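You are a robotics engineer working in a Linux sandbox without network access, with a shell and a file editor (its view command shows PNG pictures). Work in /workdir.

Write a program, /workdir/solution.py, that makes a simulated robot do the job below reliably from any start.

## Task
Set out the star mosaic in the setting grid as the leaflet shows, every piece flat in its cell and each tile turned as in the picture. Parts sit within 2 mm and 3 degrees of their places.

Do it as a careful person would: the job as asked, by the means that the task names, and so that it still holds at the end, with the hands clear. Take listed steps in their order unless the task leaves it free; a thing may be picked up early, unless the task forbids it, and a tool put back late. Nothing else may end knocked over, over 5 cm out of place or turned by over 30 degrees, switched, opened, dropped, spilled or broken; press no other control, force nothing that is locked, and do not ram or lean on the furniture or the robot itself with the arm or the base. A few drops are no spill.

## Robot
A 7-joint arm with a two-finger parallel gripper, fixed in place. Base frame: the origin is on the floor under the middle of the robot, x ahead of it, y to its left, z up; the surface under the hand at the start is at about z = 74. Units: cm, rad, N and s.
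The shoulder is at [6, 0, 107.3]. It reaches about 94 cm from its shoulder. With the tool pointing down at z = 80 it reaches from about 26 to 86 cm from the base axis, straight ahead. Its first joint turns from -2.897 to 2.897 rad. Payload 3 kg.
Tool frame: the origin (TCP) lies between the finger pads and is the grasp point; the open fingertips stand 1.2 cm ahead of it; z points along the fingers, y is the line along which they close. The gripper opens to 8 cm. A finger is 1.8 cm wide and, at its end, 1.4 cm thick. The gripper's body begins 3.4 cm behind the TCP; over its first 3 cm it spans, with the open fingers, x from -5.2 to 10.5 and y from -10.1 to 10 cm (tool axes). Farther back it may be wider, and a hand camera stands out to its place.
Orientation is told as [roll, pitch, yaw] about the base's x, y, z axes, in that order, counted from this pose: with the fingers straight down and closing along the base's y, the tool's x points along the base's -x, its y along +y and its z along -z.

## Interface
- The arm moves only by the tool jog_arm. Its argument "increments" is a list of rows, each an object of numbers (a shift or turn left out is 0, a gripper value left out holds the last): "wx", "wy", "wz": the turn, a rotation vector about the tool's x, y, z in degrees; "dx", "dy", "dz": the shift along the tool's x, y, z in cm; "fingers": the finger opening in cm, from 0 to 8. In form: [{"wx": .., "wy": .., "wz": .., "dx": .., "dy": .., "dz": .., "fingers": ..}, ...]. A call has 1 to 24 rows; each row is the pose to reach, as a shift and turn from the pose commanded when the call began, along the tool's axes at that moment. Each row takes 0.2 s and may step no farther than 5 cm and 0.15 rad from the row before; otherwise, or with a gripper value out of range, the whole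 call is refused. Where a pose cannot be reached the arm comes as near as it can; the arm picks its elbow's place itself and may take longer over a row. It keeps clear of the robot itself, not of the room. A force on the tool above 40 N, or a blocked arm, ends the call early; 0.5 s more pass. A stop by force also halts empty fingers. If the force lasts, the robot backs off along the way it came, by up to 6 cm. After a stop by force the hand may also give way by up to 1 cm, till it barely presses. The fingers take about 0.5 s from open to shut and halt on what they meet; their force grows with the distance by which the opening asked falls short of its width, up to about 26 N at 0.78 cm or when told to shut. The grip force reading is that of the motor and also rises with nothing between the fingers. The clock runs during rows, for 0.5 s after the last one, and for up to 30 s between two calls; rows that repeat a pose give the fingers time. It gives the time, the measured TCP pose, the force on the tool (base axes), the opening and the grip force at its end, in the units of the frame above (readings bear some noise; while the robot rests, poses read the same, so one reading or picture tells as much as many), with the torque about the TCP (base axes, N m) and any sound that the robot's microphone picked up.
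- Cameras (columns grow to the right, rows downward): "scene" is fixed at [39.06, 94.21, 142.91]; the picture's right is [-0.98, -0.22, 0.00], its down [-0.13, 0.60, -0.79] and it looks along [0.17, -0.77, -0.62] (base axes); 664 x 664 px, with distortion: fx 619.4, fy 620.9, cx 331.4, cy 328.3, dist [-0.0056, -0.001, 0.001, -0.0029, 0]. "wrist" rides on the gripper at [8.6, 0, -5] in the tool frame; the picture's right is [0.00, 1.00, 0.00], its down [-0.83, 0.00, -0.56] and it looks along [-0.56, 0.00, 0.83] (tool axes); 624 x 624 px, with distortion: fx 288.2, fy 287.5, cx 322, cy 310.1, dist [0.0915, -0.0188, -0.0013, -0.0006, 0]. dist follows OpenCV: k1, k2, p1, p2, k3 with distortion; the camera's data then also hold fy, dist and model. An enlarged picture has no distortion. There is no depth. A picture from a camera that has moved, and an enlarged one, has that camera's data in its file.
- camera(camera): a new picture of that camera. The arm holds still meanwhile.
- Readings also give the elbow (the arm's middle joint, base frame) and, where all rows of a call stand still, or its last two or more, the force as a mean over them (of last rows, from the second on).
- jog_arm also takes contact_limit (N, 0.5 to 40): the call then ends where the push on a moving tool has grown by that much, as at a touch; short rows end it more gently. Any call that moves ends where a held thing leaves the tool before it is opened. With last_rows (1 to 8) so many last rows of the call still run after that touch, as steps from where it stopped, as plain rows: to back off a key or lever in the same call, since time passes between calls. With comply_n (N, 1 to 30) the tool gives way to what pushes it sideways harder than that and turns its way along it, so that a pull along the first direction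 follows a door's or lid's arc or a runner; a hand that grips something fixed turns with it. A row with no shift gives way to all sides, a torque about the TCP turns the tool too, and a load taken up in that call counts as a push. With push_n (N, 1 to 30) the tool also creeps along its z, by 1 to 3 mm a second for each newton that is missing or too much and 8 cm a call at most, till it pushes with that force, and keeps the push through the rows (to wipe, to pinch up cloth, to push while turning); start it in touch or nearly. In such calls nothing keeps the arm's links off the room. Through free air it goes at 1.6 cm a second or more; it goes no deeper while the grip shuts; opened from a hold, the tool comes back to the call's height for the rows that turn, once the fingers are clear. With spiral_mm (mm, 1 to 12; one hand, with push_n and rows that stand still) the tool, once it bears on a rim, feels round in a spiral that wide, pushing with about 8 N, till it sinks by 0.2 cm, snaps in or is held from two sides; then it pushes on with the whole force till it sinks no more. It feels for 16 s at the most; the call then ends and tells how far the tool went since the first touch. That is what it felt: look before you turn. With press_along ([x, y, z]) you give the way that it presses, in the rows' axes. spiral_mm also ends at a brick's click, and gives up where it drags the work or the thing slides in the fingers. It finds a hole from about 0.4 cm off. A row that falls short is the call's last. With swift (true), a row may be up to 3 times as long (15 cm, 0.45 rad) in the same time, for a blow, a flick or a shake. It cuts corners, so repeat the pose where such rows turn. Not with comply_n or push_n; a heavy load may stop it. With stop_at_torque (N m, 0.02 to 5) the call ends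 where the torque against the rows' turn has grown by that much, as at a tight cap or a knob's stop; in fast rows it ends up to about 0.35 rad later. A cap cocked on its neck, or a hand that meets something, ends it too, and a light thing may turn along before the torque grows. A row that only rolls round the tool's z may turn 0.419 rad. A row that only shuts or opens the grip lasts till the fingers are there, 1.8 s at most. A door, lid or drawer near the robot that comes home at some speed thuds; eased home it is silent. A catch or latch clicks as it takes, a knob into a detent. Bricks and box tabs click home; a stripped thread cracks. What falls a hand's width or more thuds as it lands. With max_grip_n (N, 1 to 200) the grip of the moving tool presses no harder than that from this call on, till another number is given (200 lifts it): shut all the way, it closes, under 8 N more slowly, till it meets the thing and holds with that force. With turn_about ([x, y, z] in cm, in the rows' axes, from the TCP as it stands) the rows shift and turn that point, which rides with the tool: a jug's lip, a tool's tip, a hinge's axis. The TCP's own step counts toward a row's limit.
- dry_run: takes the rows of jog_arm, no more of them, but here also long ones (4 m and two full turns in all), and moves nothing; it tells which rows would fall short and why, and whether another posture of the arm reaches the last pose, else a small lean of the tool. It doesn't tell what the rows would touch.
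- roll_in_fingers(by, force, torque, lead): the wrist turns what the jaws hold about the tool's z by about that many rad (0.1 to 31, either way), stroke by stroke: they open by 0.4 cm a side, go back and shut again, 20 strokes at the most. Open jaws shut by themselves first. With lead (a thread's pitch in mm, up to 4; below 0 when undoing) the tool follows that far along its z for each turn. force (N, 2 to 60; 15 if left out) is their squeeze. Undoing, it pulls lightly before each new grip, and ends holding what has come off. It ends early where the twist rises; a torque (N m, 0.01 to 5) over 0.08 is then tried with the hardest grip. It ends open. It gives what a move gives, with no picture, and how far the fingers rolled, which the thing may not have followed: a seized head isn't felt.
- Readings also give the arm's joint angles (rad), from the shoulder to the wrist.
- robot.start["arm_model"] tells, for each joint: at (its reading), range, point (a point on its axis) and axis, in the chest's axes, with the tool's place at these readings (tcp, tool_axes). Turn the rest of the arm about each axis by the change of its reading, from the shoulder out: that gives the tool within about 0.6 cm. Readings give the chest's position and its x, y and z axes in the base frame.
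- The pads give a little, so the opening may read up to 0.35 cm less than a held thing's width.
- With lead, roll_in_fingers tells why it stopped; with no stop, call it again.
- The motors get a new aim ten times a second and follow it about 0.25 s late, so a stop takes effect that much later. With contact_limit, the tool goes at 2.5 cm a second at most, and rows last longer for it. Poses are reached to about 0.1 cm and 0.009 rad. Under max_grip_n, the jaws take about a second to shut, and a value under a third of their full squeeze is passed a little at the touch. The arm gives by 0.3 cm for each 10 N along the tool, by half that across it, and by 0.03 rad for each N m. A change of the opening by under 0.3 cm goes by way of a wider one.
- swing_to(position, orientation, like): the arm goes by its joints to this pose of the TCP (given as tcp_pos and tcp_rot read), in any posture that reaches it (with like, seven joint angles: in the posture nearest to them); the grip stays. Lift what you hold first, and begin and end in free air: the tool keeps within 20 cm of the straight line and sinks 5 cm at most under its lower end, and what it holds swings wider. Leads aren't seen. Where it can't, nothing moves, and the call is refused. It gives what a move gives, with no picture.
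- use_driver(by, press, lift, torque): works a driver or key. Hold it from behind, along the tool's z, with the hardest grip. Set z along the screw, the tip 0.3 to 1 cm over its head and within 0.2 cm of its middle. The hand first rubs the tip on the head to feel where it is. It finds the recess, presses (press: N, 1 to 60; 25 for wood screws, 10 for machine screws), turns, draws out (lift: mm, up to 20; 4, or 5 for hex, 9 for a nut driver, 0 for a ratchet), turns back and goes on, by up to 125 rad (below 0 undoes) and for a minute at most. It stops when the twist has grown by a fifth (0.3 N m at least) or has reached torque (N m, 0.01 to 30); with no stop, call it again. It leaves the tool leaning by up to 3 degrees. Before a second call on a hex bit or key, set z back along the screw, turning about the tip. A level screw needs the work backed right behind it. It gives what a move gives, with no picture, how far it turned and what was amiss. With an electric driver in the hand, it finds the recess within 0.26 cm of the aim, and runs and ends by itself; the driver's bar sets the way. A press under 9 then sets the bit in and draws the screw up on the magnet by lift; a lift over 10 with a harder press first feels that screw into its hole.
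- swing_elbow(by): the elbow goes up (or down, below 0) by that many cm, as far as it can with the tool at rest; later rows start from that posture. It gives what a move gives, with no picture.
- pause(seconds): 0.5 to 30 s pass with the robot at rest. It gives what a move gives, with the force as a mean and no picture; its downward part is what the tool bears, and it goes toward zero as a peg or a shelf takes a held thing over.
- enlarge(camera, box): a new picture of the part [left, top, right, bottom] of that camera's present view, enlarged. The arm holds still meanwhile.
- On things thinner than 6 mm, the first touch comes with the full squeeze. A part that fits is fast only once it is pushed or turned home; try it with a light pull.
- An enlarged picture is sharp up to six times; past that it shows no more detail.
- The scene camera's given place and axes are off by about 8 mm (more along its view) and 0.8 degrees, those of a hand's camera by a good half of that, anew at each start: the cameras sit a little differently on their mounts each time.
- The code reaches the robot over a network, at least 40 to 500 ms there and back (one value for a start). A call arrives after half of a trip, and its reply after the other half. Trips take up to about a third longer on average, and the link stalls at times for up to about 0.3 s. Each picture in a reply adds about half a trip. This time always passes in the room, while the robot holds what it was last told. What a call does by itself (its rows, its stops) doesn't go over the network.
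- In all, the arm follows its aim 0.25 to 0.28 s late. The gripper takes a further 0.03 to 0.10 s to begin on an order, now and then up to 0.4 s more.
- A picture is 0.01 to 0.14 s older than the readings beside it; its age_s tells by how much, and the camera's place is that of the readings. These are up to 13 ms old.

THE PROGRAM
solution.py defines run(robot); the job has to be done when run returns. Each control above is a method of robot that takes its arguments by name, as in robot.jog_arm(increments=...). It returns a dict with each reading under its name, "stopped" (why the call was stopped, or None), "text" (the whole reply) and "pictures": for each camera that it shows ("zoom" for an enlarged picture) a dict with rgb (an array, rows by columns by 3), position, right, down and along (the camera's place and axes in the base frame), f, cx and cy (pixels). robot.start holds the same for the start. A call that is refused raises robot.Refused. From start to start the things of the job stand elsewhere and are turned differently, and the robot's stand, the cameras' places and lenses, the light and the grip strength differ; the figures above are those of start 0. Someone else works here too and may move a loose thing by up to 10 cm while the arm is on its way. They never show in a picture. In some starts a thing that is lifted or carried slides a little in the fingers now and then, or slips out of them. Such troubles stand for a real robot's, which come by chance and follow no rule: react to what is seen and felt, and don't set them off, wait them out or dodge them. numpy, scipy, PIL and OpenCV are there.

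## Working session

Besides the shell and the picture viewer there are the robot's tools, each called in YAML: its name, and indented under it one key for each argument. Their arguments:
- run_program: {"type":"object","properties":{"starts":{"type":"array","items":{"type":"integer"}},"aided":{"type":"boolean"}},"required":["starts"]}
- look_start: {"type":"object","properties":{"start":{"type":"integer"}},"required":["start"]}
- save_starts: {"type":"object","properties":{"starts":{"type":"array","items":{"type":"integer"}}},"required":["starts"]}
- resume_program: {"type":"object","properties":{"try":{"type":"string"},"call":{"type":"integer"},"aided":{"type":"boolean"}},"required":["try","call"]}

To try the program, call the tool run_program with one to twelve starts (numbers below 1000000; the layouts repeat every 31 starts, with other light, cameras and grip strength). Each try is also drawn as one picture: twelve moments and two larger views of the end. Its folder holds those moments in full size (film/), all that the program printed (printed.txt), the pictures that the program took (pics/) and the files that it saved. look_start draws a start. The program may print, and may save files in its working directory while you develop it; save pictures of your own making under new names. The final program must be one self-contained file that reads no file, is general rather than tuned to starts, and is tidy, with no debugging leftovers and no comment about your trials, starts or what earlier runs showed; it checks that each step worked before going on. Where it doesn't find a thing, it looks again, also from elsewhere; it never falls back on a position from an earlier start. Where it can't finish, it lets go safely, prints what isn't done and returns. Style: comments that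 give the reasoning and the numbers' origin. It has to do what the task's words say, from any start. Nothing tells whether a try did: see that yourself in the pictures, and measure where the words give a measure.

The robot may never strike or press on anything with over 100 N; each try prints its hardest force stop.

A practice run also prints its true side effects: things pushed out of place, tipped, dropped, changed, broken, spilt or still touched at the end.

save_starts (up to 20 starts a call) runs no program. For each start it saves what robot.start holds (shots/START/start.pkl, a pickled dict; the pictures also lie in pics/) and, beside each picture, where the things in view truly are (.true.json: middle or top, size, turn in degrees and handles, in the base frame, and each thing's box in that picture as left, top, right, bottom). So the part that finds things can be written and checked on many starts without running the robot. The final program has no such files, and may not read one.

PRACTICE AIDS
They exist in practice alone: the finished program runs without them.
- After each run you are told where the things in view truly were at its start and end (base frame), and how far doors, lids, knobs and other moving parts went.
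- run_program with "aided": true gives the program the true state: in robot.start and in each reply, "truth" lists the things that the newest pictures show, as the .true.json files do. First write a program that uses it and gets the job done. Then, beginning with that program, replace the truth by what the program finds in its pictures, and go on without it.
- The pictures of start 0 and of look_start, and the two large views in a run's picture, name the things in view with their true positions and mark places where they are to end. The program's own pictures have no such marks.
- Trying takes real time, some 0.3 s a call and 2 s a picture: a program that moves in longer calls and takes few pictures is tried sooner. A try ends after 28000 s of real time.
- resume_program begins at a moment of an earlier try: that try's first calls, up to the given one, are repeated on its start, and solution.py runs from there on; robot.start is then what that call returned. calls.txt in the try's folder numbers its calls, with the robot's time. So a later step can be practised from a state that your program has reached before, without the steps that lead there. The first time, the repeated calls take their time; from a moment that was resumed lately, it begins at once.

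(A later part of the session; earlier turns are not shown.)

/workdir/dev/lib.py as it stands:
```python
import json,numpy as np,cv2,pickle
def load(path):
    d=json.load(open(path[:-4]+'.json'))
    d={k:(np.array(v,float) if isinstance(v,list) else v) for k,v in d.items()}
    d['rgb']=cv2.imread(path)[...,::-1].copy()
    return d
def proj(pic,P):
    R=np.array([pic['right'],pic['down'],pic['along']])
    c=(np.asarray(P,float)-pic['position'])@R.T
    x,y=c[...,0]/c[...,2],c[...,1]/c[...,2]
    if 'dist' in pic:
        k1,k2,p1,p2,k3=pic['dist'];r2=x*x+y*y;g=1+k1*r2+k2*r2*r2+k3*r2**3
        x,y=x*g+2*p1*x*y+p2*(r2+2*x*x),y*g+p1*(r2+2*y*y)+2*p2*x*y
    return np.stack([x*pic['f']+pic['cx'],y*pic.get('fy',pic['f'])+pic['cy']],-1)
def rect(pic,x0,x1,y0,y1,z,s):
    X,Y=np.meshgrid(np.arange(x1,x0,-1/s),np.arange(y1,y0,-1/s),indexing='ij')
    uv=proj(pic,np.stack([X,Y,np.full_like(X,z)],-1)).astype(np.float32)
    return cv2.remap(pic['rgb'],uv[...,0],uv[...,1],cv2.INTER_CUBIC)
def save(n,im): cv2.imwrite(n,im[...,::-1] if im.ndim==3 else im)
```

```bash
cd /workdir; cat dev/parts/7_*.py
```

```text
# ---------------------------------------------------------------- the job

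# Viewpoints in the grid's frame: x, y, height and yaw of the upright tool.
OVERVIEWS = ((-1, 0, 29, 0), (-13, 30, 29, 0), (-13, -30, 29, 0))
SCREW_VIEWS = ((-3, 5, 18, -1.4), (3, -4, 19, 1.57), (2, -3, 18, 2.9))
CLOSE_VIEWS = tuple((-RIM, RIM, 4, yaw) for yaw in (3.0, 1.5, 0.0, -1.2))
CARD_VIEWS = ((3, 2, 32, 0), (1, -6, 30, 0), (1, 8, 30, 0))
GRID_VIEWS = ((-5, 0, 14, 0), (0, -5, 14, 1.57), (0, 5, 14, -1.3), (3, 0, 16, 3.0))
SEARCH_VIEWS = ((-4, 36, 22, 1.2), (-22, 22, 22, 0.5), (-24, 0, 22, 0), (-22, -22, 22, -0.5),
                (-4, -36, 22, -1.2), (0, -20, 24, 2.4), (0, 22, 24, 3.0))
REST = (-16, 0, 28, 0)

ATTEMPTS = 16   # for one slot, fetching from afar included


class Job:
    def __init__(self, robot):
        self.robot, self.arm = robot, Arm(robot)
        self.mount, self.balance = np.eye(4), np.ones(3)
        self.bench = self.planner = None
        self.slots = []
        self.carried, self.held = None, None   # the piece in the fingers and its pose in the tool

    # ---- looking

    def look(self):
        picture = self.robot.camera(camera="wrist")["pictures"]["wrist"]
        return self.prepare(View(picture, self.arm.gap))

    def prepare(self, view):
        """Applies what is known of the camera, and masks the hand and the leaflet."""
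        view.correct(self.mount, self.balance)
        if self.bench:
            view.hide(self.bench.card_points())
        return view

    def look_from(self, frame, viewpoint):
        self.travel(frame @ upright(viewpoint[:3], viewpoint[3]), fingers=8)
        return self.look()

    # ---- getting ready

    def locate_grid(self):
        """The grid's rough pose, its x pointing away from the robot."""
        floor = TABLE + PLATE
        pictures = self.robot.start["pictures"]
        views = [View(pictures["scene"]), self.prepare(View(pictures["wrist"], self.arm.gap))]
        bearings, yaws = [0.0, 0.8, -0.8, 1.6, -1.6], np.radians(np.arange(-44, 46, 2))
        while True:
            finds = (find_grid(view, flat((35, 0, floor)), (65, 95), yaws) for view in views)
            score, grid = max(finds, key=lambda find: find[0])
            if score > 0.35:
                off = yaw_of(grid) - self.arm.bearing(grid)
                return grid @ flat((0, 0, 0), -np.pi / 2 * np.round(off / (np.pi / 2)))
            if not bearings:
                raise Trouble("the setting grid was not found")
            views = [self.look_from(flat((0, 0, floor), bearings.pop(0)), (55, 0, 32, 0)),
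                     View(self.robot.camera(camera="scene")["pictures"]["scene"])]

    def feel_floor(self, grid):
        """The grid's pose at the height felt in two of its cells."""
        heights = []
        for cell, above in (((-PITCH / 2, PITCH / 2), 2.2), ((PITCH / 2, -PITCH / 2), 0.9)):
            tool = grid @ upright((*cell, TIP), 0)
            self.travel(raised(tool, 4), PRESS_GAP)
            heights.append(self.touch(tool, above, 2.5))
            self.arm.move(raised(self.arm.aim, 4))
            if heights[-1] is None:
                raise Setback("the grid was not felt where it was seen")
            grid = raised(grid, heights[-1] - tool[2, 3])
        if np.ptp(heights) > 0.12:
            raise Setback("two cells were felt at different heights")
        return raised(grid, np.mean(heights) - heights[-1])

    def set_up(self):
        """Calibrates the hand camera, feels the grid's height and finds the leaflet."""
        def refind(view, heights, span):
            yaws = np.radians(np.arange(-span, span + 0.1))
            finds = (find_grid(view, raised(grid, height), 20, yaws) for height in heights)
            return max(finds, key=lambda find: find[0])[1]

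        grid = self.locate_grid()
        grid = refind(self.look_from(grid, (-6, 0, 26, 0)), np.arange(-3.6, 4, 0.6), 4)
        views = [self.look_from(grid, viewpoint) for viewpoint in (*OVERVIEWS, *SCREW_VIEWS)]
        # Till the mount is known, each view shows the grid a little elsewhere.
        grids = [raised(refind(view, np.arange(-1.2, 1.3, 0.6), 2), -0.3) for view in views]
        mount, grid, _ = calibrate(views, sight_screws(views, grids, 0.7), grid)
        grey = np.median(Map(views[0], grid, 2 * PITCH, 2).rgb, (0, 1))
        self.balance = self.balance * GREY / grey

        # Raising the grid by some height and the camera on its mount alike changes no view.
        felt = self.feel_floor(grid)
        lowered = pose((0, 0, grid[2, 3] - felt[2, 3]))
        self.mount = inverse(STATED_MOUNT) @ lowered @ STATED_MOUNT @ mount
        # A screw seen from all sides, right under the fingers, fixes where it matters most.
        views += [self.look_from(felt, viewpoint) for viewpoint in CLOSE_VIEWS]
        sights = sight_screws([self.prepare(view) for view in views], [felt] * len(views), 0.4)
        self.mount, grid, errors = calibrate(views, sights, felt, felt[2, 3])
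        if np.sum(errors < 0.8) < max(10, 0.6 * len(errors)):
            raise Setback("the hand camera could not be calibrated on the grid's screws")

        views = [self.prepare(view) for view in views]
        self.bench = Bench(grid, *self.locate_card(grid, views[0]))
        self.planner, self.slots = Planner(self.arm, self.bench), mosaic(grid)
        for view in views[:len(OVERVIEWS)]:
            self.bench.scan(self.prepare(view), view.tool[:3, 3] + 7 * grid[:3, 0], (30, 32))
        self.survey(lambda: len(self.bench.loose) >= len(self.slots))
        self.bench.mark_spots()

    def locate_card(self, grid, first_view):
        table = raised(grid, 0.2 - PLATE)
        more = (self.look_from(grid, viewpoint) for viewpoint in CARD_VIEWS)
        for view in itertools.chain([first_view], more):
            card = find_card(view, table)
            if card:
                return raised(card[0], -0.2), card[1]
        raise Setback("the leaflet was not found")

    def survey(self, enough):
        """Looks over the table, and the grid too, till enough is found. Returns whether it is."""
        for viewpoint in (*SEARCH_VIEWS, *OVERVIEWS[1:], *GRID_VIEWS):
            if enough():
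                break
            view = self.look_from(self.bench.grid, viewpoint)
            self.bench.scan(view, view.tool[:3, 3], 32, on_grid=viewpoint in GRID_VIEWS)
        return enough()

    # ---- moving

    def travel(self, target, fingers=None):
        """Goes through free air to a pose and comes to rest there."""
        points, step = np.vstack([BODY, fingertips(self.arm.gap), fingertips(fingers or 0)]), 4.5
        if self.carried:
            points, step = np.vstack([points, Piece(self.carried.kind, self.held).points(2.0)]), 2.5
        poses = (self.planner.route(target, points, step) if self.planner
                 else self.arm.glide(self.arm.aim, target, step))
        self.arm.follow(poses + [target] * 2, fingers)
        self.arm.take_bearings()

    def rise_to(self, height, fingers=None):
        self.arm.move(raised(self.arm.aim, max(0.0, height - self.arm.aim[2, 3])), 1.5, fingers)

    def touch(self, tool, above, below):
        """The TCP's height where the fingertips meet something near a pose, or None."""
        self.arm.move(raised(tool, above), fingers=PRESS_GAP)
        return self.arm.tool[2, 3] if self.arm.feel(raised(tool, -below)) else None

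    # ---- handling a piece

    def slide(self, plan):
        piece = plan.piece
        height = self.touch(plan.tool, 1.0, 0.5)
        if height is None or abs(height - plan.tool[2, 3]) > 0.4:
            raise Setback("the piece is not felt where it was seen")
        self.arm.drag((plan.goal - piece.pose)[:3, 3])
        piece.pose = plan.goal
        self.arm.move(raised(self.arm.aim, HOVER))
        self.arm.take_bearings()

    def pick(self, plan):
        arm, piece = self.arm, plan.piece
        arm.move(raised(plan.tool, 1.3), fingers=plan.gap)
        target = plan.tool
        for _ in range(3):
            if arm.feel(target, 4.0) and arm.tool[2, 3] > plan.tool[2, 3] + 0.25:
                raise Setback("a finger met something beside the piece")
            error = arm.tool[:3, 3] - plan.tool[:3, 3]
            if abs(error[2]) < 0.12 and np.hypot(*error[:2]) < 0.25:
                break
            target = pose(-error) @ arm.aim
        arm.set_fingers(0)
        if abs(arm.gap - width_of(piece)) > 0.35:
            on_edge = abs(arm.gap - THICK) < 0.25
            arm.set_fingers(plan.gap)
            if on_edge:
                # A strip that has fallen may stand on its narrow side: a finger tips it over.
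                inwards = np.sign((inverse(arm.aim) @ self.bench.grid)[1, 3])
                arm.feel(arm.aim @ pose((0, inwards * (plan.gap / 2 + 0.6), 0)), 5.0)
            raise Setback("the fingers did not close on the piece's width")
        # The fingers centre the piece between them; along them it stays where it lay.
        error = (inverse(plan.tool) @ arm.tool)[:3, 3] * (1, 0, 1)
        self.carried, self.held = piece, pose(-error) @ inverse(plan.tool) @ piece.pose
        self.bench.loose.remove(piece)
        # The piece is carried just clear of all others: what slips has not far to fall.
        lowest = Piece(piece.kind, arm.aim @ self.held).points()[:, 2].min()
        arm.move(raised(arm.aim, max(self.bench.grid[2, 3] + THICK + 1.3 - lowest, 1.5)), 1.0)

    def let_go(self, play):
        """Opens by play more than the piece's width. Returns the piece where it was let go."""
        piece, self.carried = self.carried, None
        piece.pose = self.arm.tool @ self.held
        # Fingertips that rest on a neighbour could catch on its edge as they open.
        self.arm.follow([raised(self.arm.aim, 0.06)])
        self.arm.set_fingers(width_of(piece) + play)
        return piece

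    def check_grip(self):
        """Measures how the piece sits in the fingers, for it may have slid."""
        view, kind = self.look(), self.carried.kind
        expected = view.tool @ self.held
        level = fit_piece(view, kind, expected, LYING, (0.3, 0.15, 0.1))
        shift, turn, _ = misfit(level.pose, expected, kind)
        if level.score > 0.6 and shift < 0.18 and turn < 0.04:
            # Both the look before the grasp and this one are good to about 0.06.
            self.held = inverse(view.tool) @ part_way(expected, level.pose, 0.5)
            return
        slides = (pose((shift, 0, drop), (0, turn, 0)) for shift in (0, -0.7, 0.7)
                  for drop in (0, 0.25) for turn in (0, -0.15, 0.15))
        fit = max((fit_piece(view, kind, view.tool @ slide @ self.held, FREE) for slide in slides),
                  key=lambda fit: fit.score)
        sunk = fit_piece(view, kind, raised(expected, -0.2), SUNK)
        # One picture tells depth poorly, so the free fit has to be clearly the best.
        fit = ranked([(-level.score, level), (-sunk.score, sunk), (0.12 - fit.score, fit)])[0]
        if fit.score < 0.45:
            raise Setback("the piece is not in the fingers as expected")
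        self.held = inverse(view.tool) @ fit.pose

    def lower_into(self, goal):
        """Lowers the carried piece till it stands between the ribs of its cell."""
        arm, kind = self.arm, self.carried.kind
        self.travel(raised(goal, THICK + 1.3) @ inverse(self.held))
        lag = np.zeros(3)
        for _ in range(4):
            self.check_grip()
            target = goal @ inverse(self.held)
            if tilt_of(target) > 0.2:
                raise Setback("the piece has turned in the fingers")
            arm.move(pose(-lag) @ raised(target, THICK + 0.4), 1.0)
            arm.feel(pose(-lag) @ raised(target, -0.15))
            offset = inverse(goal) @ arm.tool @ self.held
            worst = np.abs(offset[:2, 3]) + abs(yaw_of(offset)) * np.array(HALF[kind][::-1])
            if offset[2, 3] < RIB + 0.35 and worst.max() < 0.15:
                return
            lag = (arm.tool - arm.aim)[:3, 3] * (0.7, 0.7, 0)
            arm.move(raised(arm.aim, THICK + 0.4 - offset[2, 3]), 1.0)
        if offset[2, 3] > RIB + 0.45:
            raise Setback("the piece does not go down into its cell")
        arm.feel(raised(arm.aim, -THICK - 0.5))

    def put_down(self, goal):
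        tool = goal @ inverse(self.held)
        self.travel(raised(tool, PLATE + THICK + 1.3))
        self.arm.move(raised(tool, 1.4), 1.0)
        self.arm.feel(raised(tool, -0.4))
        self.bench.loose.append(self.let_go(1.2))
        self.arm.move(raised(self.arm.aim, HOVER))

    def press_on(self, where):
        """Presses on the middle of a piece; returns the height of its top there, or None."""
        tool = upright(raised(where, TIP)[:3, 3], yaw_of(self.arm.aim @ DOWN))
        self.arm.move(raised(tool, 2.0), fingers=PRESS_GAP)
        height = self.touch(tool, 0.9, 0.8)
        return None if height is None else height - TIP

    def inspect(self, piece):
        """A piece in or on a cell, as a picture from close by shows it."""
        self.rise_to(piece.pose[2, 3] + 2.5)
        self.travel(self.planner.lookout(piece), 8)
        view = self.look()
        fit = fit_piece(view, piece.kind, piece.pose, LYING, (0.3, 0.15, 0.1))
        if fit.score < 0.75 or apart(fit.pose, piece.pose) > 0.12:
            starts = (raised(piece.pose, RIB / 2) @ pose((shift, 0, 0)) for shift in (0, -0.5, 0.5))
            tilted = max((fit_piece(view, piece.kind, start, FREE) for start in starts),
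                         key=lambda fit: fit.score)
            fit = tilted if tilted.score > fit.score + 0.1 else fit
        if fit.score < 0.45 or not same_piece(fit, piece, 0.9):
            raise Setback("the piece is not seen at its cell")
        return fit

    def nudge(self, way, turn):
        """Slides the piece under the fingertips by way, then round a small circle from there.

        Sunk by 0.15 the arm presses with 5 N more, and no longer once the piece has dropped.
        """
        pressing = raised(self.arm.aim, -0.15)
        slid = upright(pressing[:3, 3] + way, yaw_of(pressing @ DOWN) + turn)
        line = self.arm.glide(pressing, slid, 0.15, 0.02, eased=False)
        angles = np.arctan2(way[1], way[0]) + np.linspace(0, 2 * np.pi, 13)
        circle = [pose(0.35 * level_way(angle)) @ slid for angle in angles]
        self.arm.follow([pressing] + line + circle)

    def seat(self, slot, piece=None):
        """Checks a piece by sight and by touch, and slides it home if it rides on a rib."""
        for _ in range(4):
            fit = self.inspect(piece or Piece(slot.kind, slot.pose))
            height = self.press_on(fit.pose)
            if height is None:
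                raise Setback("the piece is not felt where it was seen")
            way = (slot.pose - fit.pose)[:3, 3] * (1, 1, 0)
            seated = abs(height - slot.pose[2, 3]) < 0.12 and np.linalg.norm(way) < 0.4
            if not seated:
                self.nudge(way, wrap(4 * yaw_of(inverse(fit.pose) @ slot.pose)) / 4)
            self.rise_to(slot.pose[2, 3] + HOVER)
            if seated:
                self.bench.seated[slot.name] = Piece(slot.kind, slot.pose)
                return
            piece = None
        raise Setback("the piece does not settle into its cell")

    # ---- the steps

    def choose(self, slot):
        """The pieces that come in question for a slot, and the next plan if there is one."""
        bench = self.bench
        near = bench.pieces_at(Piece(slot.kind, slot.pose).points(1.0), 2.0)
        in_way = [piece for piece in near if bench.over_grid(piece.points(1.0), 0).any()]
        if not in_way and not self.survey(lambda: bench.loose_of(slot.kind)):
            raise Trouble(f"no loose {slot.kind} was found")
        pieces = in_way or bench.loose_of(slot.kind)
        fitting = [piece for piece in pieces if piece.kind == slot.kind and len(in_way) < 2]
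        return pieces, self.planner.direct(fitting, slot) or self.planner.fetch(pieces)

    def approach(self, slot):
        """Brings the hand over a piece for this slot. The plan rests on a fresh, close look."""
        bench, planner = self.bench, self.planner
        seen, checked = [], set()
        for _ in range(12):
            pieces, plan = self.choose(slot)
            # With no plan, a piece may have been moved or been seen where there is none.
            unchecked = [piece for piece in bench.loose
                         if piece not in checked and (piece in pieces or piece.score < 0.8)]
            if not plan and not unchecked:
                raise Trouble(f"no {slot.kind} can be gripped")
            piece = plan.piece if plan else unchecked[0]
            from_hover = plan and piece.kind != "strip" and not piece.doubts
            lookout = raised(plan.tool, HOVER) if from_hover else planner.lookout(piece)
            fingers = plan.gap if from_hover and plan.deed == "slide" else 8
            if plan and piece in seen and planner.way_cost(self.arm.aim, lookout) < 0.15:
                if not from_hover:
                    self.travel(raised(plan.tool, HOVER), plan.gap)
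                return plan
            self.travel(lookout, fingers)
            # These tell only if the look does not renew the piece.
            piece.doubts += 1
            on_grid = bench.over_grid(piece.points(), 0).any()
            seen = bench.scan(self.look(), piece.pose[:3, 3], 16, on_grid)
            piece.failures += 1
            checked.update(seen)
        raise Setback("no piece stays where it was seen")

    def advance(self, slot):
        """Takes one step towards filling a slot."""
        bench = self.bench
        for piece in bench.loose:
            if same_piece(piece, Piece(slot.kind, slot.pose), 3) and piece.failures < 2:
                # It has come to lie on its own cell, and need not be lifted again.
                piece.failures += 1
                self.seat(slot, piece)
                bench.loose.remove(piece)
                return
        plan = self.approach(slot)
        plan.piece.failures += 1
        if plan.deed == "slide":
            self.slide(plan)
        elif plan.deed == "carry":
            self.pick(plan)
            self.put_down(plan.goal)
        else:
            self.pick(plan)
            self.set_in(slot, plan.goal)

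    def set_in(self, slot, goal):
        try:
            self.lower_into(goal)
            self.let_go(0.6)
            self.seat(slot)
        except Setback:
            if apart(self.arm.aim, slot.pose) < 6:
                # A piece may lie in the cell all the same, and there it hardly shows.
                self.bench.loose.append(Piece(slot.kind, slot.pose, failures=1, doubts=1))
            raise

    def fill(self, slot):
        upset = False
        for _ in range(ATTEMPTS):
            try:
                if upset:
                    self.recover()
                    upset = False
                self.straighten_arm()
                self.advance(slot)
            except Setback as setback:
                print(f"{slot.name}: {setback}")
                upset = True
            if slot.name in self.bench.seated:
                return
        raise Trouble(f"{slot.name} did not succeed")

    def straighten_arm(self):
        if self.arm.is_twisted():
            rest = self.bench.grid @ upright(REST[:3], REST[3])
            self.travel(rest)
            self.arm.unwind(rest)

    def recover(self):
        """Frees the hand after a setback and looks at what lies under it."""
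        arm, bench = self.arm, self.bench
        where = arm.aim[:3, 3]
        arm.follow([arm.aim])
        if self.carried and arm.gap > width_of(self.carried) - 0.5:
            self.set_aside()
        self.carried = None
        self.rise_to(bench.table + 9)
        spot = flat((*where[:2], bench.table + 10))
        # From the near side the camera looks ahead, past the fingers.
        back = 3 + max(0, 3 - arm.spare_reach(spot @ DOWN))
        view = self.look_from(flat(spot[:3, 3], arm.bearing(spot)), (-back, 0, 0, 0))
        bench.scan(view, where, 20, on_grid=bench.over_grid(where, 12))

    def set_aside(self):
        """Lays the carried piece on the table if there is a way, else on what is under it."""
        arm, piece = self.arm, self.carried
        self.rise_to(self.bench.grid[2, 3] + 2 * THICK + 2.5)
        piece.pose = arm.aim @ self.held
        goal = next(self.planner.goals(piece, arm.aim), None)
        if goal is None:
            arm.feel(raised(arm.aim, -6))
            self.bench.loose.append(self.let_go(0.8))
        else:
            self.put_down(goal)

    def doubtful_slots(self):
        """The slots in which no view of the whole grid shows the right piece."""
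        def shows(view, slot):
            if slot.kind == "strip":
                return looks_black(view, slot.pose)
            fit = fit_piece(view, slot.kind, slot.pose, LYING, (0.3, 0.15, 0.1))
            return fit.score > 0.5 and same_piece(fit, Piece(slot.kind, slot.pose), 0.2)

        slots = self.slots
        for viewpoint in GRID_VIEWS:
            if slots:
                view = self.look_from(self.bench.grid, viewpoint)
                slots = [slot for slot in slots if not shows(view, slot)]
        return slots

    def work(self):
        for attempts_left in (2, 1, 0):
            try:
                self.set_up()
                break
            except Setback as setback:
                if not attempts_left:
                    raise
                print(f"Setting up anew: {setback}")
                self.rise_to(TABLE + 15)
        for _ in range(3):
            for slot in self.slots:
                if slot.name not in self.bench.seated:
                    self.fill(slot)
            for slot in self.doubtful_slots():
                try:
                    self.seat(slot)
                except Setback as setback:
                    print(f"{slot.name}: {setback}")
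                    del self.bench.seated[slot.name]
                    self.recover()
            if len(self.bench.seated) == len(self.slots):
                return
        raise Trouble("not all pieces stay in their cells")

    def withdraw(self):
        """Lays down whatever is still held and takes the hand clear."""
        if self.carried:
            self.set_aside()
        self.rise_to(TABLE + 9, fingers=8)
        if self.bench:
            self.travel(self.bench.grid @ upright(REST[:3], REST[3]))


def run(robot):
    job = Job(robot)
    try:
        job.work()
        print("The mosaic is set out.")
    except Exception as trouble:   # whatever ends the work, the hand still has to let go safely
        left = [slot.name for slot in job.slots if slot.name not in job.bench.seated]
        print(f"Not done ({trouble!r}):", "; ".join(left) or "the whole mosaic")
    try:
        job.withdraw()
    except Setback as setback:
        print(f"The hand did not withdraw: {setback}")
```

```bash
cd /workdir; ls; ls runs 2>/dev/null | tail -30; cat tmp/t.py; cat dev/off.py; cat dev/build.sh; cat dev/faults.py
```

```text
dev
pics
runs
shots
solution.py
start0
tmp
trace.txt
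007_start1
007_start13
007_start17
007_start7
008_start1
009_start2
009_start3
009_start7
010_start1
010_start2
010_start3
011_start1
012_start32
012_start34
012_start45
013_start33
014_start36
014_start40
015_start31
015_start35
015_start37
015_start38
016_start39
016_start41
016_start42
016_start43
016_start44
016_start46
016_start47
016_start48
import sys,re,glob
f=glob.glob(f'/workdir/runs/{sys.argv[1]}*')[0]+'/trace.txt';on=False;n=0
for l in open(f):
    if '=====' in l: on=any(a in l for a in sys.argv[2].split('|'))
    if on:
        l=re.sub(r' +',' ',l.strip()).replace('tilt -0.0,0.0','').replace('tilt 0.0,0.0','').replace('tilt 0.0,-0.0','').replace('tilt -0.0,-0.0','')
        if re.search(sys.argv[3] if len(sys.argv)>3 else '$^',l): continue
        print(l.split(' ',1)[1][:170]);n+=1
        if n>int(sys.argv[4] if len(sys.argv)>4 else 150): break
import sys,glob,pickle,time,json;sys.path.insert(0,'/workdir/dev')
import lib,sol
from sol import *
np.set_printoptions(precision=3,suppress=True,linewidth=200)
def d(P): return '[%.2f %.2f %.2f] yaw %.1f tilt %.1f,%.1f'%(*P[:3,3],np.degrees(yaw_of(P)),*np.degrees(P[2,:2]))
def tpieces(tr):
    th=tr['things'] if isinstance(tr,dict) else tr
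    out=[]
    for t in th:
        k=t['name'].split()[0].replace('border','strip')
        if k in HALF:
            p=Piece(k,flat(np.add(t['centre'],(0,0,.5)),np.radians(t['yaw'])+np.pi));p.tilt=t.get('tilt',0);out.append(p)
    return out
class Run:
    def __init__(s,name):
        s.dir=glob.glob(f'/workdir/runs/{name}*')[0]
        s.log=pickle.load(open(s.dir+'/log.pkl','rb'))
        s.files=sorted(glob.glob(s.dir+'/pics/*.png'),key=lambda f:(int(f.split('/')[-1].split('_')[0]),f))[2:]
        s.gap={e[1]:e[2] for e in s.log if e[0]=='look'}
        cams=[e for e in s.log if e[0]=='call' and e[1]=='camera']
        s.truth={i+1:tpieces(e[3].get('truth') or []) for i,e in enumerate(cams)}
        su=[e for e in s.log if e[0]=='setup']
        if su: _,s.mount,s.balance,s.grid,s.card,s.half=su[0]
    def recal(s):
        views=[s.view(n) for n in range(2,9)]
        for rad in (0.5,0.35):
            sights=[(v,k,p) for v,view in enumerate(views) for k,pt in enumerate(screw_points(s.grid)) if (p:=find_screw(view,pt,rad)) is not None]
            s.mount,s.grid,e=calibrate(views,sights,s.grid,s.grid[2,3])
            views=[s.view(n) for n in range(2,9)]
        return e
    def bench(s): return Bench(s.grid,s.card,s.half)
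    def view(s,n):
        v=View(lib.load(s.files[n-1]),s.gap.get(n));v.correct(s.mount,s.balance);v.hide(s.bench().card_points());return v
def show(v,pieces=()):
    im=np.clip(v.rgb,0,255).astype(np.uint8).copy();im[v.clear==0]//=2
    for q in pieces:
        pts=edges(q.kind,(inverse(q.pose)@v.camera)[:3,3])[0]
        for p in v.project(place_points(q.pose,pts)): cv2.circle(im,(int(p[0]*8),int(p[1]*8)),6,(0,255,0),-1,16,3)
    return im
def sheet(ims,cols=3,size=624,name='/workdir/tmp/a.png'):
    ims=[cv2.resize(i,(size,size),interpolation=cv2.INTER_AREA) for i in ims]
    while len(ims)%cols: ims.append(ims[0]*0)
    lib.save(name,np.vstack([np.hstack(ims[k:k+cols]) for k in range(0,len(ims),cols)]))
class FakeRobot:
    class Refused(Exception): pass
    def __init__(s): s.start=pickle.load(open('/workdir/shots/0/start.pkl','rb'))
    def dry_run(s,**k): return {'text':'ok'}
def plot(b,arm,extra=(),pts=(),title=''):
    S=6;im=np.full((75*S,110*S,3),235,np.uint8)
    px=lambda P:np.int32(np.c_[(65-np.asarray(P)[:,1])*S,(105-np.asarray(P)[:,0])*S])
    def quad(P,a,c): return place_points(P,[(a,c,0),(-a,c,0),(-a,-c,0),(a,-c,0)])
    cv2.fillPoly(im,[px(quad(b.grid,13.1,13.1))],(170,170,170))
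    cv2.fillPoly(im,[px(quad(b.card@pose((6.5,0,0)),6.5,b.card_half))],(255,255,255))
    col={'sun':(230,160,0),'point':(40,60,200),'diamond':(200,60,40),'strip':(0,0,0)}
    for p in b.loose+list(b.seated.values()): cv2.fillPoly(im,[px(quad(p.pose,*HALF[p.kind]))],col[p.kind])
    for p in extra: cv2.polylines(im,[px(quad(p.pose,*HALF[p.kind]))],True,(0,160,0),2)
    for r in (84.6,):
        a=np.linspace(-1,1,50);cv2.polylines(im,[px(np.c_[r*np.cos(a),r*np.sin(a)])],False,(255,0,255),1)
    for P in pts:
        for q in px(P): cv2.circle(im,tuple(map(int,q)),1,(0,130,130),-1)
    cv2.putText(im,title,(5,20),0,0.6,(0,0,0),1)
    return im
def layout(n):
    tr=distinct([p for f in glob.glob(f'/workdir/shots/{n}/pics/*.true.json') for p in tpieces(json.load(open(f)))])
    b=Bench(flat((68.2,10.05,74.8)),flat((87.2,10.5,74.0)),21.4);b.loose=tr
    for p in tr:p.score=1
    return b
def runbench(name):
    r=Run(name);b=r.bench()
    L=[l.split() for l in open(r.dir+'/trace.txt')];i=[k for k,l in enumerate(L) if 'mount' in l][0]
    for l in L[i+1:]:
        if l[2] not in HALF: break
        b.loose.append(Piece(l[2],flat([float(x.strip('[]')) for x in l[4:7]],np.radians(float(l[8]))),1))
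    return b
def tile(ims,cols,name='/workdir/tmp/a.png'):
    while len(ims)%cols: ims.append(ims[0]*0)
    lib.save(name,np.vstack([np.hstack(ims[k:k+cols]) for k in range(0,len(ims),cols)]))
#!/bin/bash
cd /workdir; cat dev/parts/[1-8]_*.py > dev/sol.py
if [ "$1" = final ]; then cp dev/sol.py solution.py; elif [ -n "$1" ]; then cat dev/sol.py dev/$1.py > solution.py; fi
_lower=Job.lower_into
def lower_into(self,goal):
    f=FAULTS.pop(len(self.bench.seated),None)
    if not f: return _lower(self,goal)
    note('FAULT',f)
    how,dx,dy,turn=f
    g=pose((dx,dy,0))@goal@flat((0,0,0),np.radians(turn))
    if how=='off': return _lower(self,g)
    self.travel(raised(g,THICK+1.3)@inverse(self.held))
    self.arm.set_fingers(width_of(self.carried)+1.0);self.arm.follow([self.arm.aim]*2);self.arm.move(raised(self.arm.aim,1),fingers=0.2)
    raise Setback('injected slip')
Job.lower_into=lower_into
```

```bash
cd /workdir; cat dev/dbg.py; grep -n "=====" runs/016_start39/trace.txt | head -30; python tmp/t.py 016_start39 "sun 3|sun 4" "jog_arm|dry_run" 90
```

```text
# ---- debug wrapper
import pickle, time, traceback
LOG=[];CAP=2200
class Spy:
    def __init__(s,r): s.r=r; s.start=r.start; s.Refused=r.Refused; s.t=0; s.truth=[]; s.n=0
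    def __getattr__(s,name):
        f=getattr(s.r,name)
        def call(**k):
            if s.t>CAP: raise RuntimeError('time cap')
            r=f(**k); s.t=r.get('time',s.t)
            if r.get('truth') is not None and name=='camera': s.truth=r['truth']
            if name=='camera': s.n+=1
            LOG.append(('call',name,k,{a:b for a,b in r.items() if a!='pictures'}))
            return r
        return call
OUT=open('trace.txt','w')
def note(*a): print('%6.1f p%03d'%(SPY.t,SPY.n),*a,file=OUT,flush=True)
def d(P): return '[%.2f %.2f %.2f] yaw %.1f tilt %.1f,%.1f'%(*P[:3,3],np.degrees(yaw_of(P)),*np.degrees(P[2,:2]))
def wrapm(cls,name,before=None,after=None):
    f=getattr(cls,name)
    def g(self,*a,**k):
        if before: before(self,*a,**k)
        r=f(self,*a,**k)
        if after: after(self,r,*a,**k)
        return r
    setattr(cls,name,g)
wrapm(Job,'set_up',after=lambda j,r:(note('mount',j.mount[:3,3].round(3),turn_of(j.mount).round(4),'grid',d(j.bench.grid),'card',d(j.bench.card),round(j.bench.card_half,1),'loose',len(j.bench.loose)),LOG.append(('setup',j.mount,j.balance,j.bench.grid,j.bench.card,j.bench.card_half)),[note('   ',p.kind,'%.2f'%p.score,d(p.pose)) for p in j.bench.loose]))
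wrapm(Job,'fill',before=lambda j,s:note('=====',s.name))
wrapm(Job,'approach',after=lambda j,r,s:note('plan',r.deed,r.piece.kind,'%.2f'%r.piece.score,d(r.piece.pose),'| grasp',d(r.tool@DOWN),'gap %.1f'%r.gap,'' if r.deed=='set' else '| goal '+d(r.goal)))
wrapm(Job,'pick',after=lambda j,r,p:(note('picked gap',j.arm.gap,'held',d(DOWN@j.held)),LOG.append(('pick',SPY.n,p.piece.kind,p.piece.pose,j.held))))
wrapm(Job,'check_grip',before=lambda j:LOG.append(('grip',SPY.n+1,j.carried.kind,j.held)),after=lambda j,r:note('held',d(DOWN@j.held),'fits',*['%.2f'%f.score for f in FITS[-19:] if f.n==SPY.n][:1],'%.2f'%max(f.score for f in FITS[-19:] if f.n==SPY.n),len([f for f in FITS[-19:] if f.n==SPY.n])))
FITS=[]
_fit=fit_piece
def fit_piece(*a,**k):
    f=_fit(*a,**k);f.n=SPY.n;FITS.append(f);return f
_cal=calibrate
def calibrate(*a,**k):
    r=_cal(*a,**k);note('cal',r[0][:3,3].round(3),turn_of(r[0]).round(4),d(r[1]),np.sort(r[2])[::-1].round(1)[:8],len(r[2]));return r
GOAL=[None]
wrapm(Job,'lower_into',before=lambda j,g:GOAL.__setitem__(0,(j,g)))
wrapm(Job,'let_go',before=lambda j,g:GOAL.__setitem__(0,None))
def felt(a,r,*x,**k):
    if GOAL[0] and GOAL[0][0].carried:
        j,g=GOAL[0];o=inverse(g)@a.tool@j.held
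        note('  down',r,d(o),'lag',(a.tool-a.aim)[:3,3].round(2));LOG.append(('down',r,j.carried.kind,o,(a.tool-a.aim)[:3,3]))
wrapm(Arm,'feel',after=felt)
wrapm(Arm,'unwind',before=lambda a,t:note('UNWIND',a.joints),after=lambda a,r,t:note('unwound',a.joints))
wrapm(Job,'press_on',after=lambda j,r,w:(note('proud',None if r is None else '%.3f'%(r-w[2,3])),LOG.append(('proud',None if r is None else r-w[2,3]))))
wrapm(Job,'survey',before=lambda j,k:k() or note('SURVEY'))
wrapm(Arm,'can_pass',after=lambda a,r,s:r or note('cannot pass',*[d(p@DOWN) for p in s[1::2]]))
wrapm(Job,'recover',before=lambda j:note('RECOVER'))
wrapm(Job,'doubtful_slots',after=lambda j,r:note('doubtful',[s.name for s in r]))
wrapm(Job,'inspect',before=lambda j,s:LOG.append(('inspect',SPY.n+1,s.kind,s.pose)),after=lambda j,r,s:(note('inspect %.2f'%r.score,d(inverse(s.pose)@r.pose)),LOG.append(('inspected',s.kind,r.score,inverse(s.pose)@r.pose))))
wrapm(Bench,'scan',after=lambda b,r,*a,**k:(note('scan',len(b.loose),' '.join('%s%.2f@%.0f,%.0f,%.1f'%(p.kind[:2],p.score,*p.pose[:3,3]) for p in r)),LOG.append(('scan',SPY.n,a[1:],[(p.kind,p.pose,p.score) for p in r]))))
wrapm(Job,'look',after=lambda j,r:LOG.append(('look',SPY.n,j.arm.gap)))
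_work=Job.work
def work(self):
    try: _work(self)
    except (Setback,Trouble): raise
    except Exception: _print(traceback.format_exc()[-1200:]);raise
Job.work=work
_print=print
_run=run
def run(robot):
    global SPY,print
    SPY=Spy(robot)
    def print(*a,**k):
        _print(*a,**k)
        if 'file' not in k: note('PRINT',*a)
    t=time.process_time()
    try: _run(SPY)
    except Exception: _print(traceback.format_exc()[-1200:])
    pickle.dump(LOG,open('log.pkl','wb'))
    _print('robot time',SPY.t,'cpu %.0f'%(time.process_time()-t),'pics',SPY.n)
def truly(p):
    th=SPY.truth['things'] if isinstance(SPY.truth,dict) else SPY.truth
    th=[t for t in th or [] if p.kind in t['name']]
    if not th: return ''
    t=min(th,key=lambda t:np.hypot(*(p.pose[:2,3]-t['centre'][:2])))
    return 'TRUE err %s yaw %s tilt %s'%((p.pose[:3,3]-t['centre']-(0,0,.5)).round(2),t['yaw'],t.get('tilt',0))
wrapm(Job,'inspect',after=lambda j,r,s:note('      ',truly(r)))
wrapm(Job,'approach',after=lambda j,r,s:note('      ',truly(r.piece)))
wrapm(Job,'nudge',before=lambda j,w,t:note('NUDGE',w.round(2),'%.1f'%np.degrees(t)))
30: 118.8 p013 ===== step 2, sun 1
40: 163.1 p016 ===== step 2, sun 2
50: 201.4 p019 ===== step 2, sun 3
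p019 ===== step 2, sun 3
p020 scan 18
p021 scan 18 po0.99@80,-12,75.0 su0.99@92,-15,75.0
p022 scan 18 su1.00@92,-15,75.0
p023 scan 18
p024 scan 18 po0.98@80,-12,75.0 su0.97@92,-15,75.0
p025 scan 18 su0.99@92,-15,75.0
p026 scan 18
p027 scan 18 po0.99@80,-12,75.0 su0.97@92,-15,75.0
p028 scan 18
p029 scan 18 su0.99@92,-15,75.0 po0.98@80,-12,75.0
p030 scan 18
p031 scan 18 su0.99@92,-15,75.0 po0.99@80,-12,75.0
p031 PRINT step 2, sun 3: no piece stays where it was seen
p031 RECOVER
p032 scan 18 di1.00@73,-8,75.0 po0.99@73,-16,75.0 po0.97@80,-12,75.0 su0.96@92,-15,75.0
p033 scan 18 su1.00@92,-15,75.0
p034 scan 18
p035 scan 18 su1.00@92,-15,75.0 po0.99@80,-12,75.0
p036 scan 18
p037 scan 18 su1.00@92,-15,75.0 po0.99@80,-12,75.0
p038 scan 18
p039 scan 18 su0.99@92,-15,75.0 po0.98@80,-12,75.0
p040 scan 18
p041 scan 18 su0.99@92,-15,75.0 po0.99@80,-12,75.0
p042 scan 18
p043 scan 18 su1.00@92,-15,75.0 po0.98@80,-12,75.0
p044 scan 18 su1.00@92,-15,75.0
p044 PRINT step 2, sun 3: no piece stays where it was seen
p044 RECOVER
p045 scan 18 di1.00@73,-8,75.0 po1.00@73,-16,75.0 po0.98@80,-12,75.0 su0.96@92,-15,75.0
p046 scan 18 su0.99@92,-15,75.0
p047 scan 18
p048 scan 18 po0.98@80,-12,75.0 su0.98@92,-15,75.0
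p049 scan 18
p050 scan 18 su1.00@92,-15,75.0 po0.98@80,-12,75.0
p051 scan 18
p052 scan 18 po0.99@80,-12,75.0 su0.98@92,-15,75.0
p053 scan 18
p054 scan 18 po0.99@80,-12,75.0 su0.98@92,-15,75.0
p055 scan 18 su0.99@92,-15,75.0
p056 scan 18
p057 scan 18 su1.00@92,-15,75.0 po0.99@80,-12,75.0
p057 PRINT step 2, sun 3: no piece stays where it was seen
p057 RECOVER
p058 scan 18 di1.00@73,-8,75.0 po0.99@73,-16,75.0 po0.97@80,-12,75.0 su0.95@92,-15,75.0
p058 cannot pass [90.35 -13.80 76.79] yaw 173.4 tilt -39.9,-9.8 [78.36 -18.83 76.79] yaw 173.4 tilt -39.9,-9.8
p058 cannot pass [90.52 -13.78 76.78] yaw 173.4 tilt -35.8,-8.8 [78.53 -18.80 76.78] yaw 173.4 tilt -35.8,-8.8
p058 cannot pass [90.64 -14.49 77.01] yaw 173.4 tilt -31.6,-19.0 [78.65 -19.52 77.01] yaw 173.4 tilt -31.6,-19.0
p058 cannot pass [90.81 -14.41 76.95] yaw 173.4 tilt -27.7,-16.7 [78.83 -19.44 76.95] yaw 173.4 tilt -27.7,-16.7
p058 cannot pass [90.46 -14.57 77.04] yaw 173.4 tilt -35.2,-21.2 [78.47 -19.60 77.04] yaw 173.4 tilt -35.2,-21.2
p059 scan 18 su1.00@92,-15,75.0
p060 scan 18
p061 scan 18 po0.98@80,-12,75.0 su0.98@92,-15,75.0
p062 scan 18
p063 scan 18 po0.99@80,-12,75.0 su0.98@92,-15,75.0
p064 scan 18 su1.00@92,-15,75.0
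p065 scan 18
p066 scan 18 po0.98@80,-12,75.0 su0.98@92,-15,75.0
p067 scan 18
p068 scan 18 su0.99@92,-15,75.0 po0.98@80,-12,75.0
p069 scan 18
p070 scan 18 su0.98@92,-15,75.0 po0.98@80,-12,75.0
p070 PRINT step 2, sun 3: no piece stays where it was seen
p070 RECOVER
p071 scan 18 di1.00@73,-8,75.0 po0.99@73,-16,75.0 po0.97@80,-12,75.0 su0.96@92,-15,75.0
p072 scan 18 su1.00@92,-15,75.0
p073 scan 18
p074 scan 18 su0.99@92,-15,75.0 po0.98@80,-12,75.0
p075 scan 18
p076 scan 18 su0.99@92,-15,75.0 po0.99@80,-12,75.0
p077 scan 18
p078 scan 18 po0.99@80,-12,75.0 su0.98@92,-15,75.0
p079 scan 18 su0.99@92,-15,75.0
p080 scan 18
p081 scan 18 po0.99@80,-12,75.0 su0.98@92,-15,75.0
p082 scan 18
p083 scan 18 su1.00@92,-15,75.0 po0.98@80,-12,75.0
p083 PRINT step 2, sun 3: no piece stays where it was seen
p083 RECOVER
p084 scan 18 di1.00@73,-8,75.0 po0.99@73,-16,75.0 po0.96@80,-12,75.0 su0.96@92,-15,75.0
p084 cannot pass [90.36 -13.80 76.79] yaw 173.4 tilt -39.9,-9.8 [78.36 -18.82 76.79] yaw 173.4 tilt -39.9,-9.8
p084 cannot pass [90.53 -13.78 76.78] yaw 173.4 tilt -35.8,-8.8 [78.54 -18.80 76.78] yaw 173.4 tilt -35.8,-8.8
p084 cannot pass [90.65 -14.50 77.01] yaw 173.4 tilt -31.6,-19.0 [78.65 -19.52 77.01] yaw 173.4 tilt -31.6,-19.0
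p084 cannot pass [90.82 -14.42 76.95] yaw 173.4 tilt -27.7,-16.7 [78.83 -19.43 76.95] yaw 173.4 tilt -27.7,-16.7
p084 cannot pass [90.47 -14.58 77.04] yaw 173.4 tilt -35.2,-21.2 [78.47 -19.60 77.04] yaw 173.4 tilt -35.2,-21.2
p085 scan 18 su1.00@92,-15,75.0
p086 scan 18
p087 scan 18 po0.98@80,-12,75.0 su0.96@92,-15,75.0
p088 scan 18 su1.00@92,-15,75.0
p089 scan 18
```

```bash
cd /workdir; cp -r dev/parts dev/parts_v4; python tmp/t.py 016_start48 "strip" "jog_arm|dry_run" 150; cat tmp/s.py
```

```text
p068 ===== step 6, strip 1
p069 scan 4 st1.00@67,-26,75.0
p069 plan set strip 1.00 [66.92 -25.88 75.03] yaw 176.9  | grasp [65.42 -25.80 75.63] yaw -3.1  gap 3.0
p069 TRUE err [0.12 0.02 0.03] yaw -3.0 tilt 0
p069 picked gap 1.69 held [1.56 0.00 -0.64] yaw -180.0 
p070 held [1.52 -0.00 -0.64] yaw -179.9  fits 0.95 0.95 1
p070 down True [0.02 0.02 0.56] yaw -0.2 tilt 0.2,-0.2 lag [ 0.02 -0.02 -0. ]
p071 inspect 0.89 [-0.01 0.15 0.00] yaw 0.0 
p071 TRUE err [-0.09 -0.07 0.03] yaw 90.0 tilt 0
p071 proud 0.005
p071 ===== step 6, strip 2
p072 scan 3 st1.00@66,45,75.0 st0.76@59,51,75.0
p072 plan set strip 1.00 [65.59 44.68 75.03] yaw 174.2  | grasp [67.08 44.53 75.63] yaw 174.2  gap 3.0
p072 TRUE err [ 0.09 -0.02 0.03] yaw -6.0 tilt 0
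p072 picked gap 1.72 held [1.53 0.00 -0.57] yaw -0.0 
p073 held [1.59 0.01 -0.57] yaw -0.0  fits 0.96 0.96 1
p073 down True [-0.07 -0.08 0.64] yaw -0.0 tilt -0.2,-0.0 lag [ 0.06 0.08 -0. ]
p074 inspect 1.00 [0.05 -0.08 0.00] yaw -0.2 
p074 TRUE err [0.02 0.03 0.03] yaw 0.0 tilt 0
p074 proud -0.005
p074 ===== step 6, strip 3
p075 scan 2 st0.99@59,51,75.0
p075 plan set strip 0.99 [59.23 51.02 75.03] yaw 173.7  | grasp [57.74 51.19 75.63] yaw -6.3  gap 3.0
p075 TRUE err [0.13 0.02 0.03] yaw -6.0 tilt 0
p075 picked gap 1.73 held [1.45 -0.00 -0.61] yaw -180.0 
p076 held [2.20 0.00 -0.51] yaw -180.0 tilt -0.4,0.0 fits 0.00 0.53 19
p076 down True [-0.01 -0.02 0.68] yaw 0.1 tilt -0.2,-0.1 lag [ 0.01 -0. -0. ]
p077 PRINT step 6, strip 3: the piece is not seen at its cell
p077 RECOVER
p078 scan 2 st0.80@56,11,76.7
p079 inspect 0.76 [-0.17 0.14 0.60] yaw -0.2 tilt 0.5,0.0
p079 TRUE err [-0.81 0.54 1.2 ] yaw -90.0 tilt 2
p079 proud None
p079 PRINT step 6, strip 3: the piece is not felt where it was seen
p079 RECOVER
p080 scan 2 st0.74@56,9,77.0
p081 scan 2
p082 scan 2 st0.70@57,10,77.6
p082 plan set strip 0.70 [57.42 9.75 77.59] yaw 89.7 tilt 0.9,0.0 | grasp [57.42 8.24 78.16] yaw 89.7 tilt 0.9,0.0 gap 3.0
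p082 TRUE err [ 0.62 -1.05 1.49] yaw -90.0 tilt 2
p082 PRINT step 6, strip 3: the fingers did not close on the piece's width
p082 RECOVER
p083 scan 2
p084 inspect 0.95 [-0.38 -0.36 0.63] yaw -0.2 tilt -0.1,-0.0
p084 TRUE err [ 0.98 -1.44 2.11] yaw -90.0 tilt 2
p084 proud None
p084 PRINT step 6, strip 3: the piece is not felt where it was seen
p084 RECOVER
p085 scan 2
p086 scan 2 st0.99@57,11,76.5
p086 plan set strip 0.99 [57.01 10.56 76.54] yaw 90.0 tilt 0.7,-0.0 | grasp [57.01 9.05 77.12] yaw 90.0 tilt 0.7,-0.0 gap 3.0
p086 TRUE err [ 0.21 -0.24 0.44] yaw -90.0 tilt 2
p086 PRINT step 6, strip 3: the fingers did not close on the piece's width
p086 RECOVER
p087 scan 2
p088 scan 1
p089 scan 1 st0.99@79,-35,75.0
p089 plan slide strip 0.99 [79.20 -35.26 75.03] yaw 14.7  | grasp [78.59 -36.06 76.56] yaw -71.6 tilt 7.9,8.2 gap 0.5 | goal [73.40 -36.79 75.03] yaw 14.7 
p089 TRUE err [ -0.5 -45.26 -0.77] yaw 90.0 tilt 0
p090 scan 1 st0.99@73,-37,75.0
p090 plan set strip 0.99 [73.33 -36.80 75.03] yaw 14.5  | grasp [71.88 -37.18 75.63] yaw 14.5  gap 3.0
p090 TRUE err [ -6.37 -46.8 -0.77] yaw 90.0 tilt 0
p090 picked gap 1.73 held [1.55 -0.00 -0.59] yaw -0.0 
p091 held [1.54 -0.02 -0.59] yaw -0.0  fits 0.96 0.96 1
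p091 down True [0.00 -0.08 1.25] yaw -0.1 tilt 0.5,-0.3 lag [ 0.07 -0. -0. ]
p092 held [1.54 -0.01 -0.59] yaw -0.1  fits 0.97 0.97 1
p092 down True [0.04 -0.01 1.25] yaw 0.0 tilt 0.4,-0.2 lag [ 0.06 0.03 -0. ]
p093 held [1.52 -0.01 -0.59] yaw -0.1  fits 0.98 0.98 1
p093 down True [0.10 -0.02 1.29] yaw 0.0 tilt 0.1,0.2 lag [ 0.06 0.12 -0. ]
p094 held [1.52 -0.00 -0.59] yaw -0.0  fits 0.99 0.99 1
p094 down True [-0.02 -0.03 1.34] yaw 0.0 tilt -0.1,0.2 lag [ 0.08 0.06 -0. ]
p094 PRINT step 6, strip 3: the piece does not go down into its cell
p094 RECOVER
p094 down True [-0.63 5.24 -0.72] yaw -0.0 tilt -0.3,0.2 lag [-0.01 -0.03 -0. ]
p095 scan 2 st0.97@52,9,75.0
p096 inspect 0.98 [-0.48 0.38 0.86] yaw -0.4 tilt -1.0,-0.0
p096 TRUE err [ 0.34 -0.37 0.59] yaw -91.0 tilt 2
p096 PRINT step 6, strip 3: stopped in row 18: the force on the tool passed its limit at 40 N (the readings are from after the stop); the commanded pose is now the measur
p096 RECOVER
p097 scan 2 st0.98@52,9,75.0 st0.72@56,11,76.7
p098 scan 2 st0.84@52,9,75.0
p099 scan 2 st0.98@51,9,75.0 st0.73@57,11,76.3
p099 plan set strip 0.73 [57.02 10.92 76.33] yaw 89.9  | grasp [57.02 9.42 77.15] yaw 89.9  gap 3.0
p099 TRUE err [0.42 0.12 0.23] yaw -90.0 tilt 2
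p099 PRINT step 6, strip 3: stopped in row 2: the force on the tool passed its limit at 40 N (the readings are from after the stop); the commanded pose is now the measure
p099 RECOVER
p100 scan 2 st0.97@52,9,75.0 st0.82@57,11,76.3
p101 scan 2 st0.97@52,9,75.0 st0.77@57,11,76.2
p101 plan carry strip 0.77 [57.05 10.89 76.21] yaw 90.3 tilt 0.5,-0.0 | grasp [57.01 17.02 77.09] yaw 90.3 tilt 0.5,-0.0 gap 3.0 | goal [47.06 7.88 75.03] yaw 90.3 
p101 TRUE err [0.25 0.09 0.11] yaw -91.0 tilt 2
p101 picked gap 1.69 held [-6.18 -0.00 -0.79] yaw 0.0 
p102 scan 2 st0.82@47,8,75.0 st0.72@52,9,75.0
p102 plan set strip 0.72 [51.60 9.38 75.03] yaw 90.1  | grasp [51.60 7.88 75.63] yaw 90.1  gap 3.0
p102 TRUE err [4.5 1.48 0.03] yaw -90.0 tilt 0
p102 picked gap 1.71 held [1.49 0.00 -0.60] yaw -0.0 
p103 held [1.49 -0.01 -0.60] yaw -0.0  fits 0.98 0.98 1
p103 down True [0.06 -0.06 0.59] yaw 0.1 tilt -0.1,-0.3 lag [ 0.06 0.06 -0. ]
p104 inspect 0.92 [-0.01 -0.09 0.00] yaw 0.1 
p104 TRUE err [9.57 2.06 0.83] yaw -90.0 tilt 0
p104 proud 0.005
p104 ===== step 6, strip 4
p105 scan 1 st0.91@47,8,75.0
p105 plan set strip 0.91 [47.11 7.85 75.03] yaw 89.7  | grasp [47.10 6.35 75.63] yaw 89.7  gap 3.0
p105 TRUE err [ 0.01 -0.05 0.03] yaw -90.0 tilt 0
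p105 picked gap 1.68 held [1.52 0.00 -0.60] yaw -0.0 
p106 held [1.53 0.02 -0.60] yaw 0.4  fits 0.94 0.94 1
p106 down True [-0.02 -0.06 0.59] yaw -0.0 tilt -0.2,0.2 lag [-0.02 -0.06 -0. ]
p107 inspect 1.00 [-0.02 -0.07 0.00] yaw -0.0 
p107 TRUE err [ 0.03 -0.12 0.03] yaw -180.0 tilt 0
p107 proud 0.005
p111 doubtful ['step 6, strip 2']
p112 inspect 0.99 [-0.03 -0.09 0.00] yaw -0.2 
p112 TRUE err [0.09 0.04 0.03] yaw 0.0 tilt 0
p112 proud 0.015
p112 PRINT The mosaic is set out.
import sys;sys.path.insert(0,'/workdir/dev')
from off import *
r=Run(sys.argv[1]);ns=list(map(int,sys.argv[2:]))
sheet([show(r.view(n)) for n in ns],min(3,len(ns)),624 if len(ns)<7 else 500)
```

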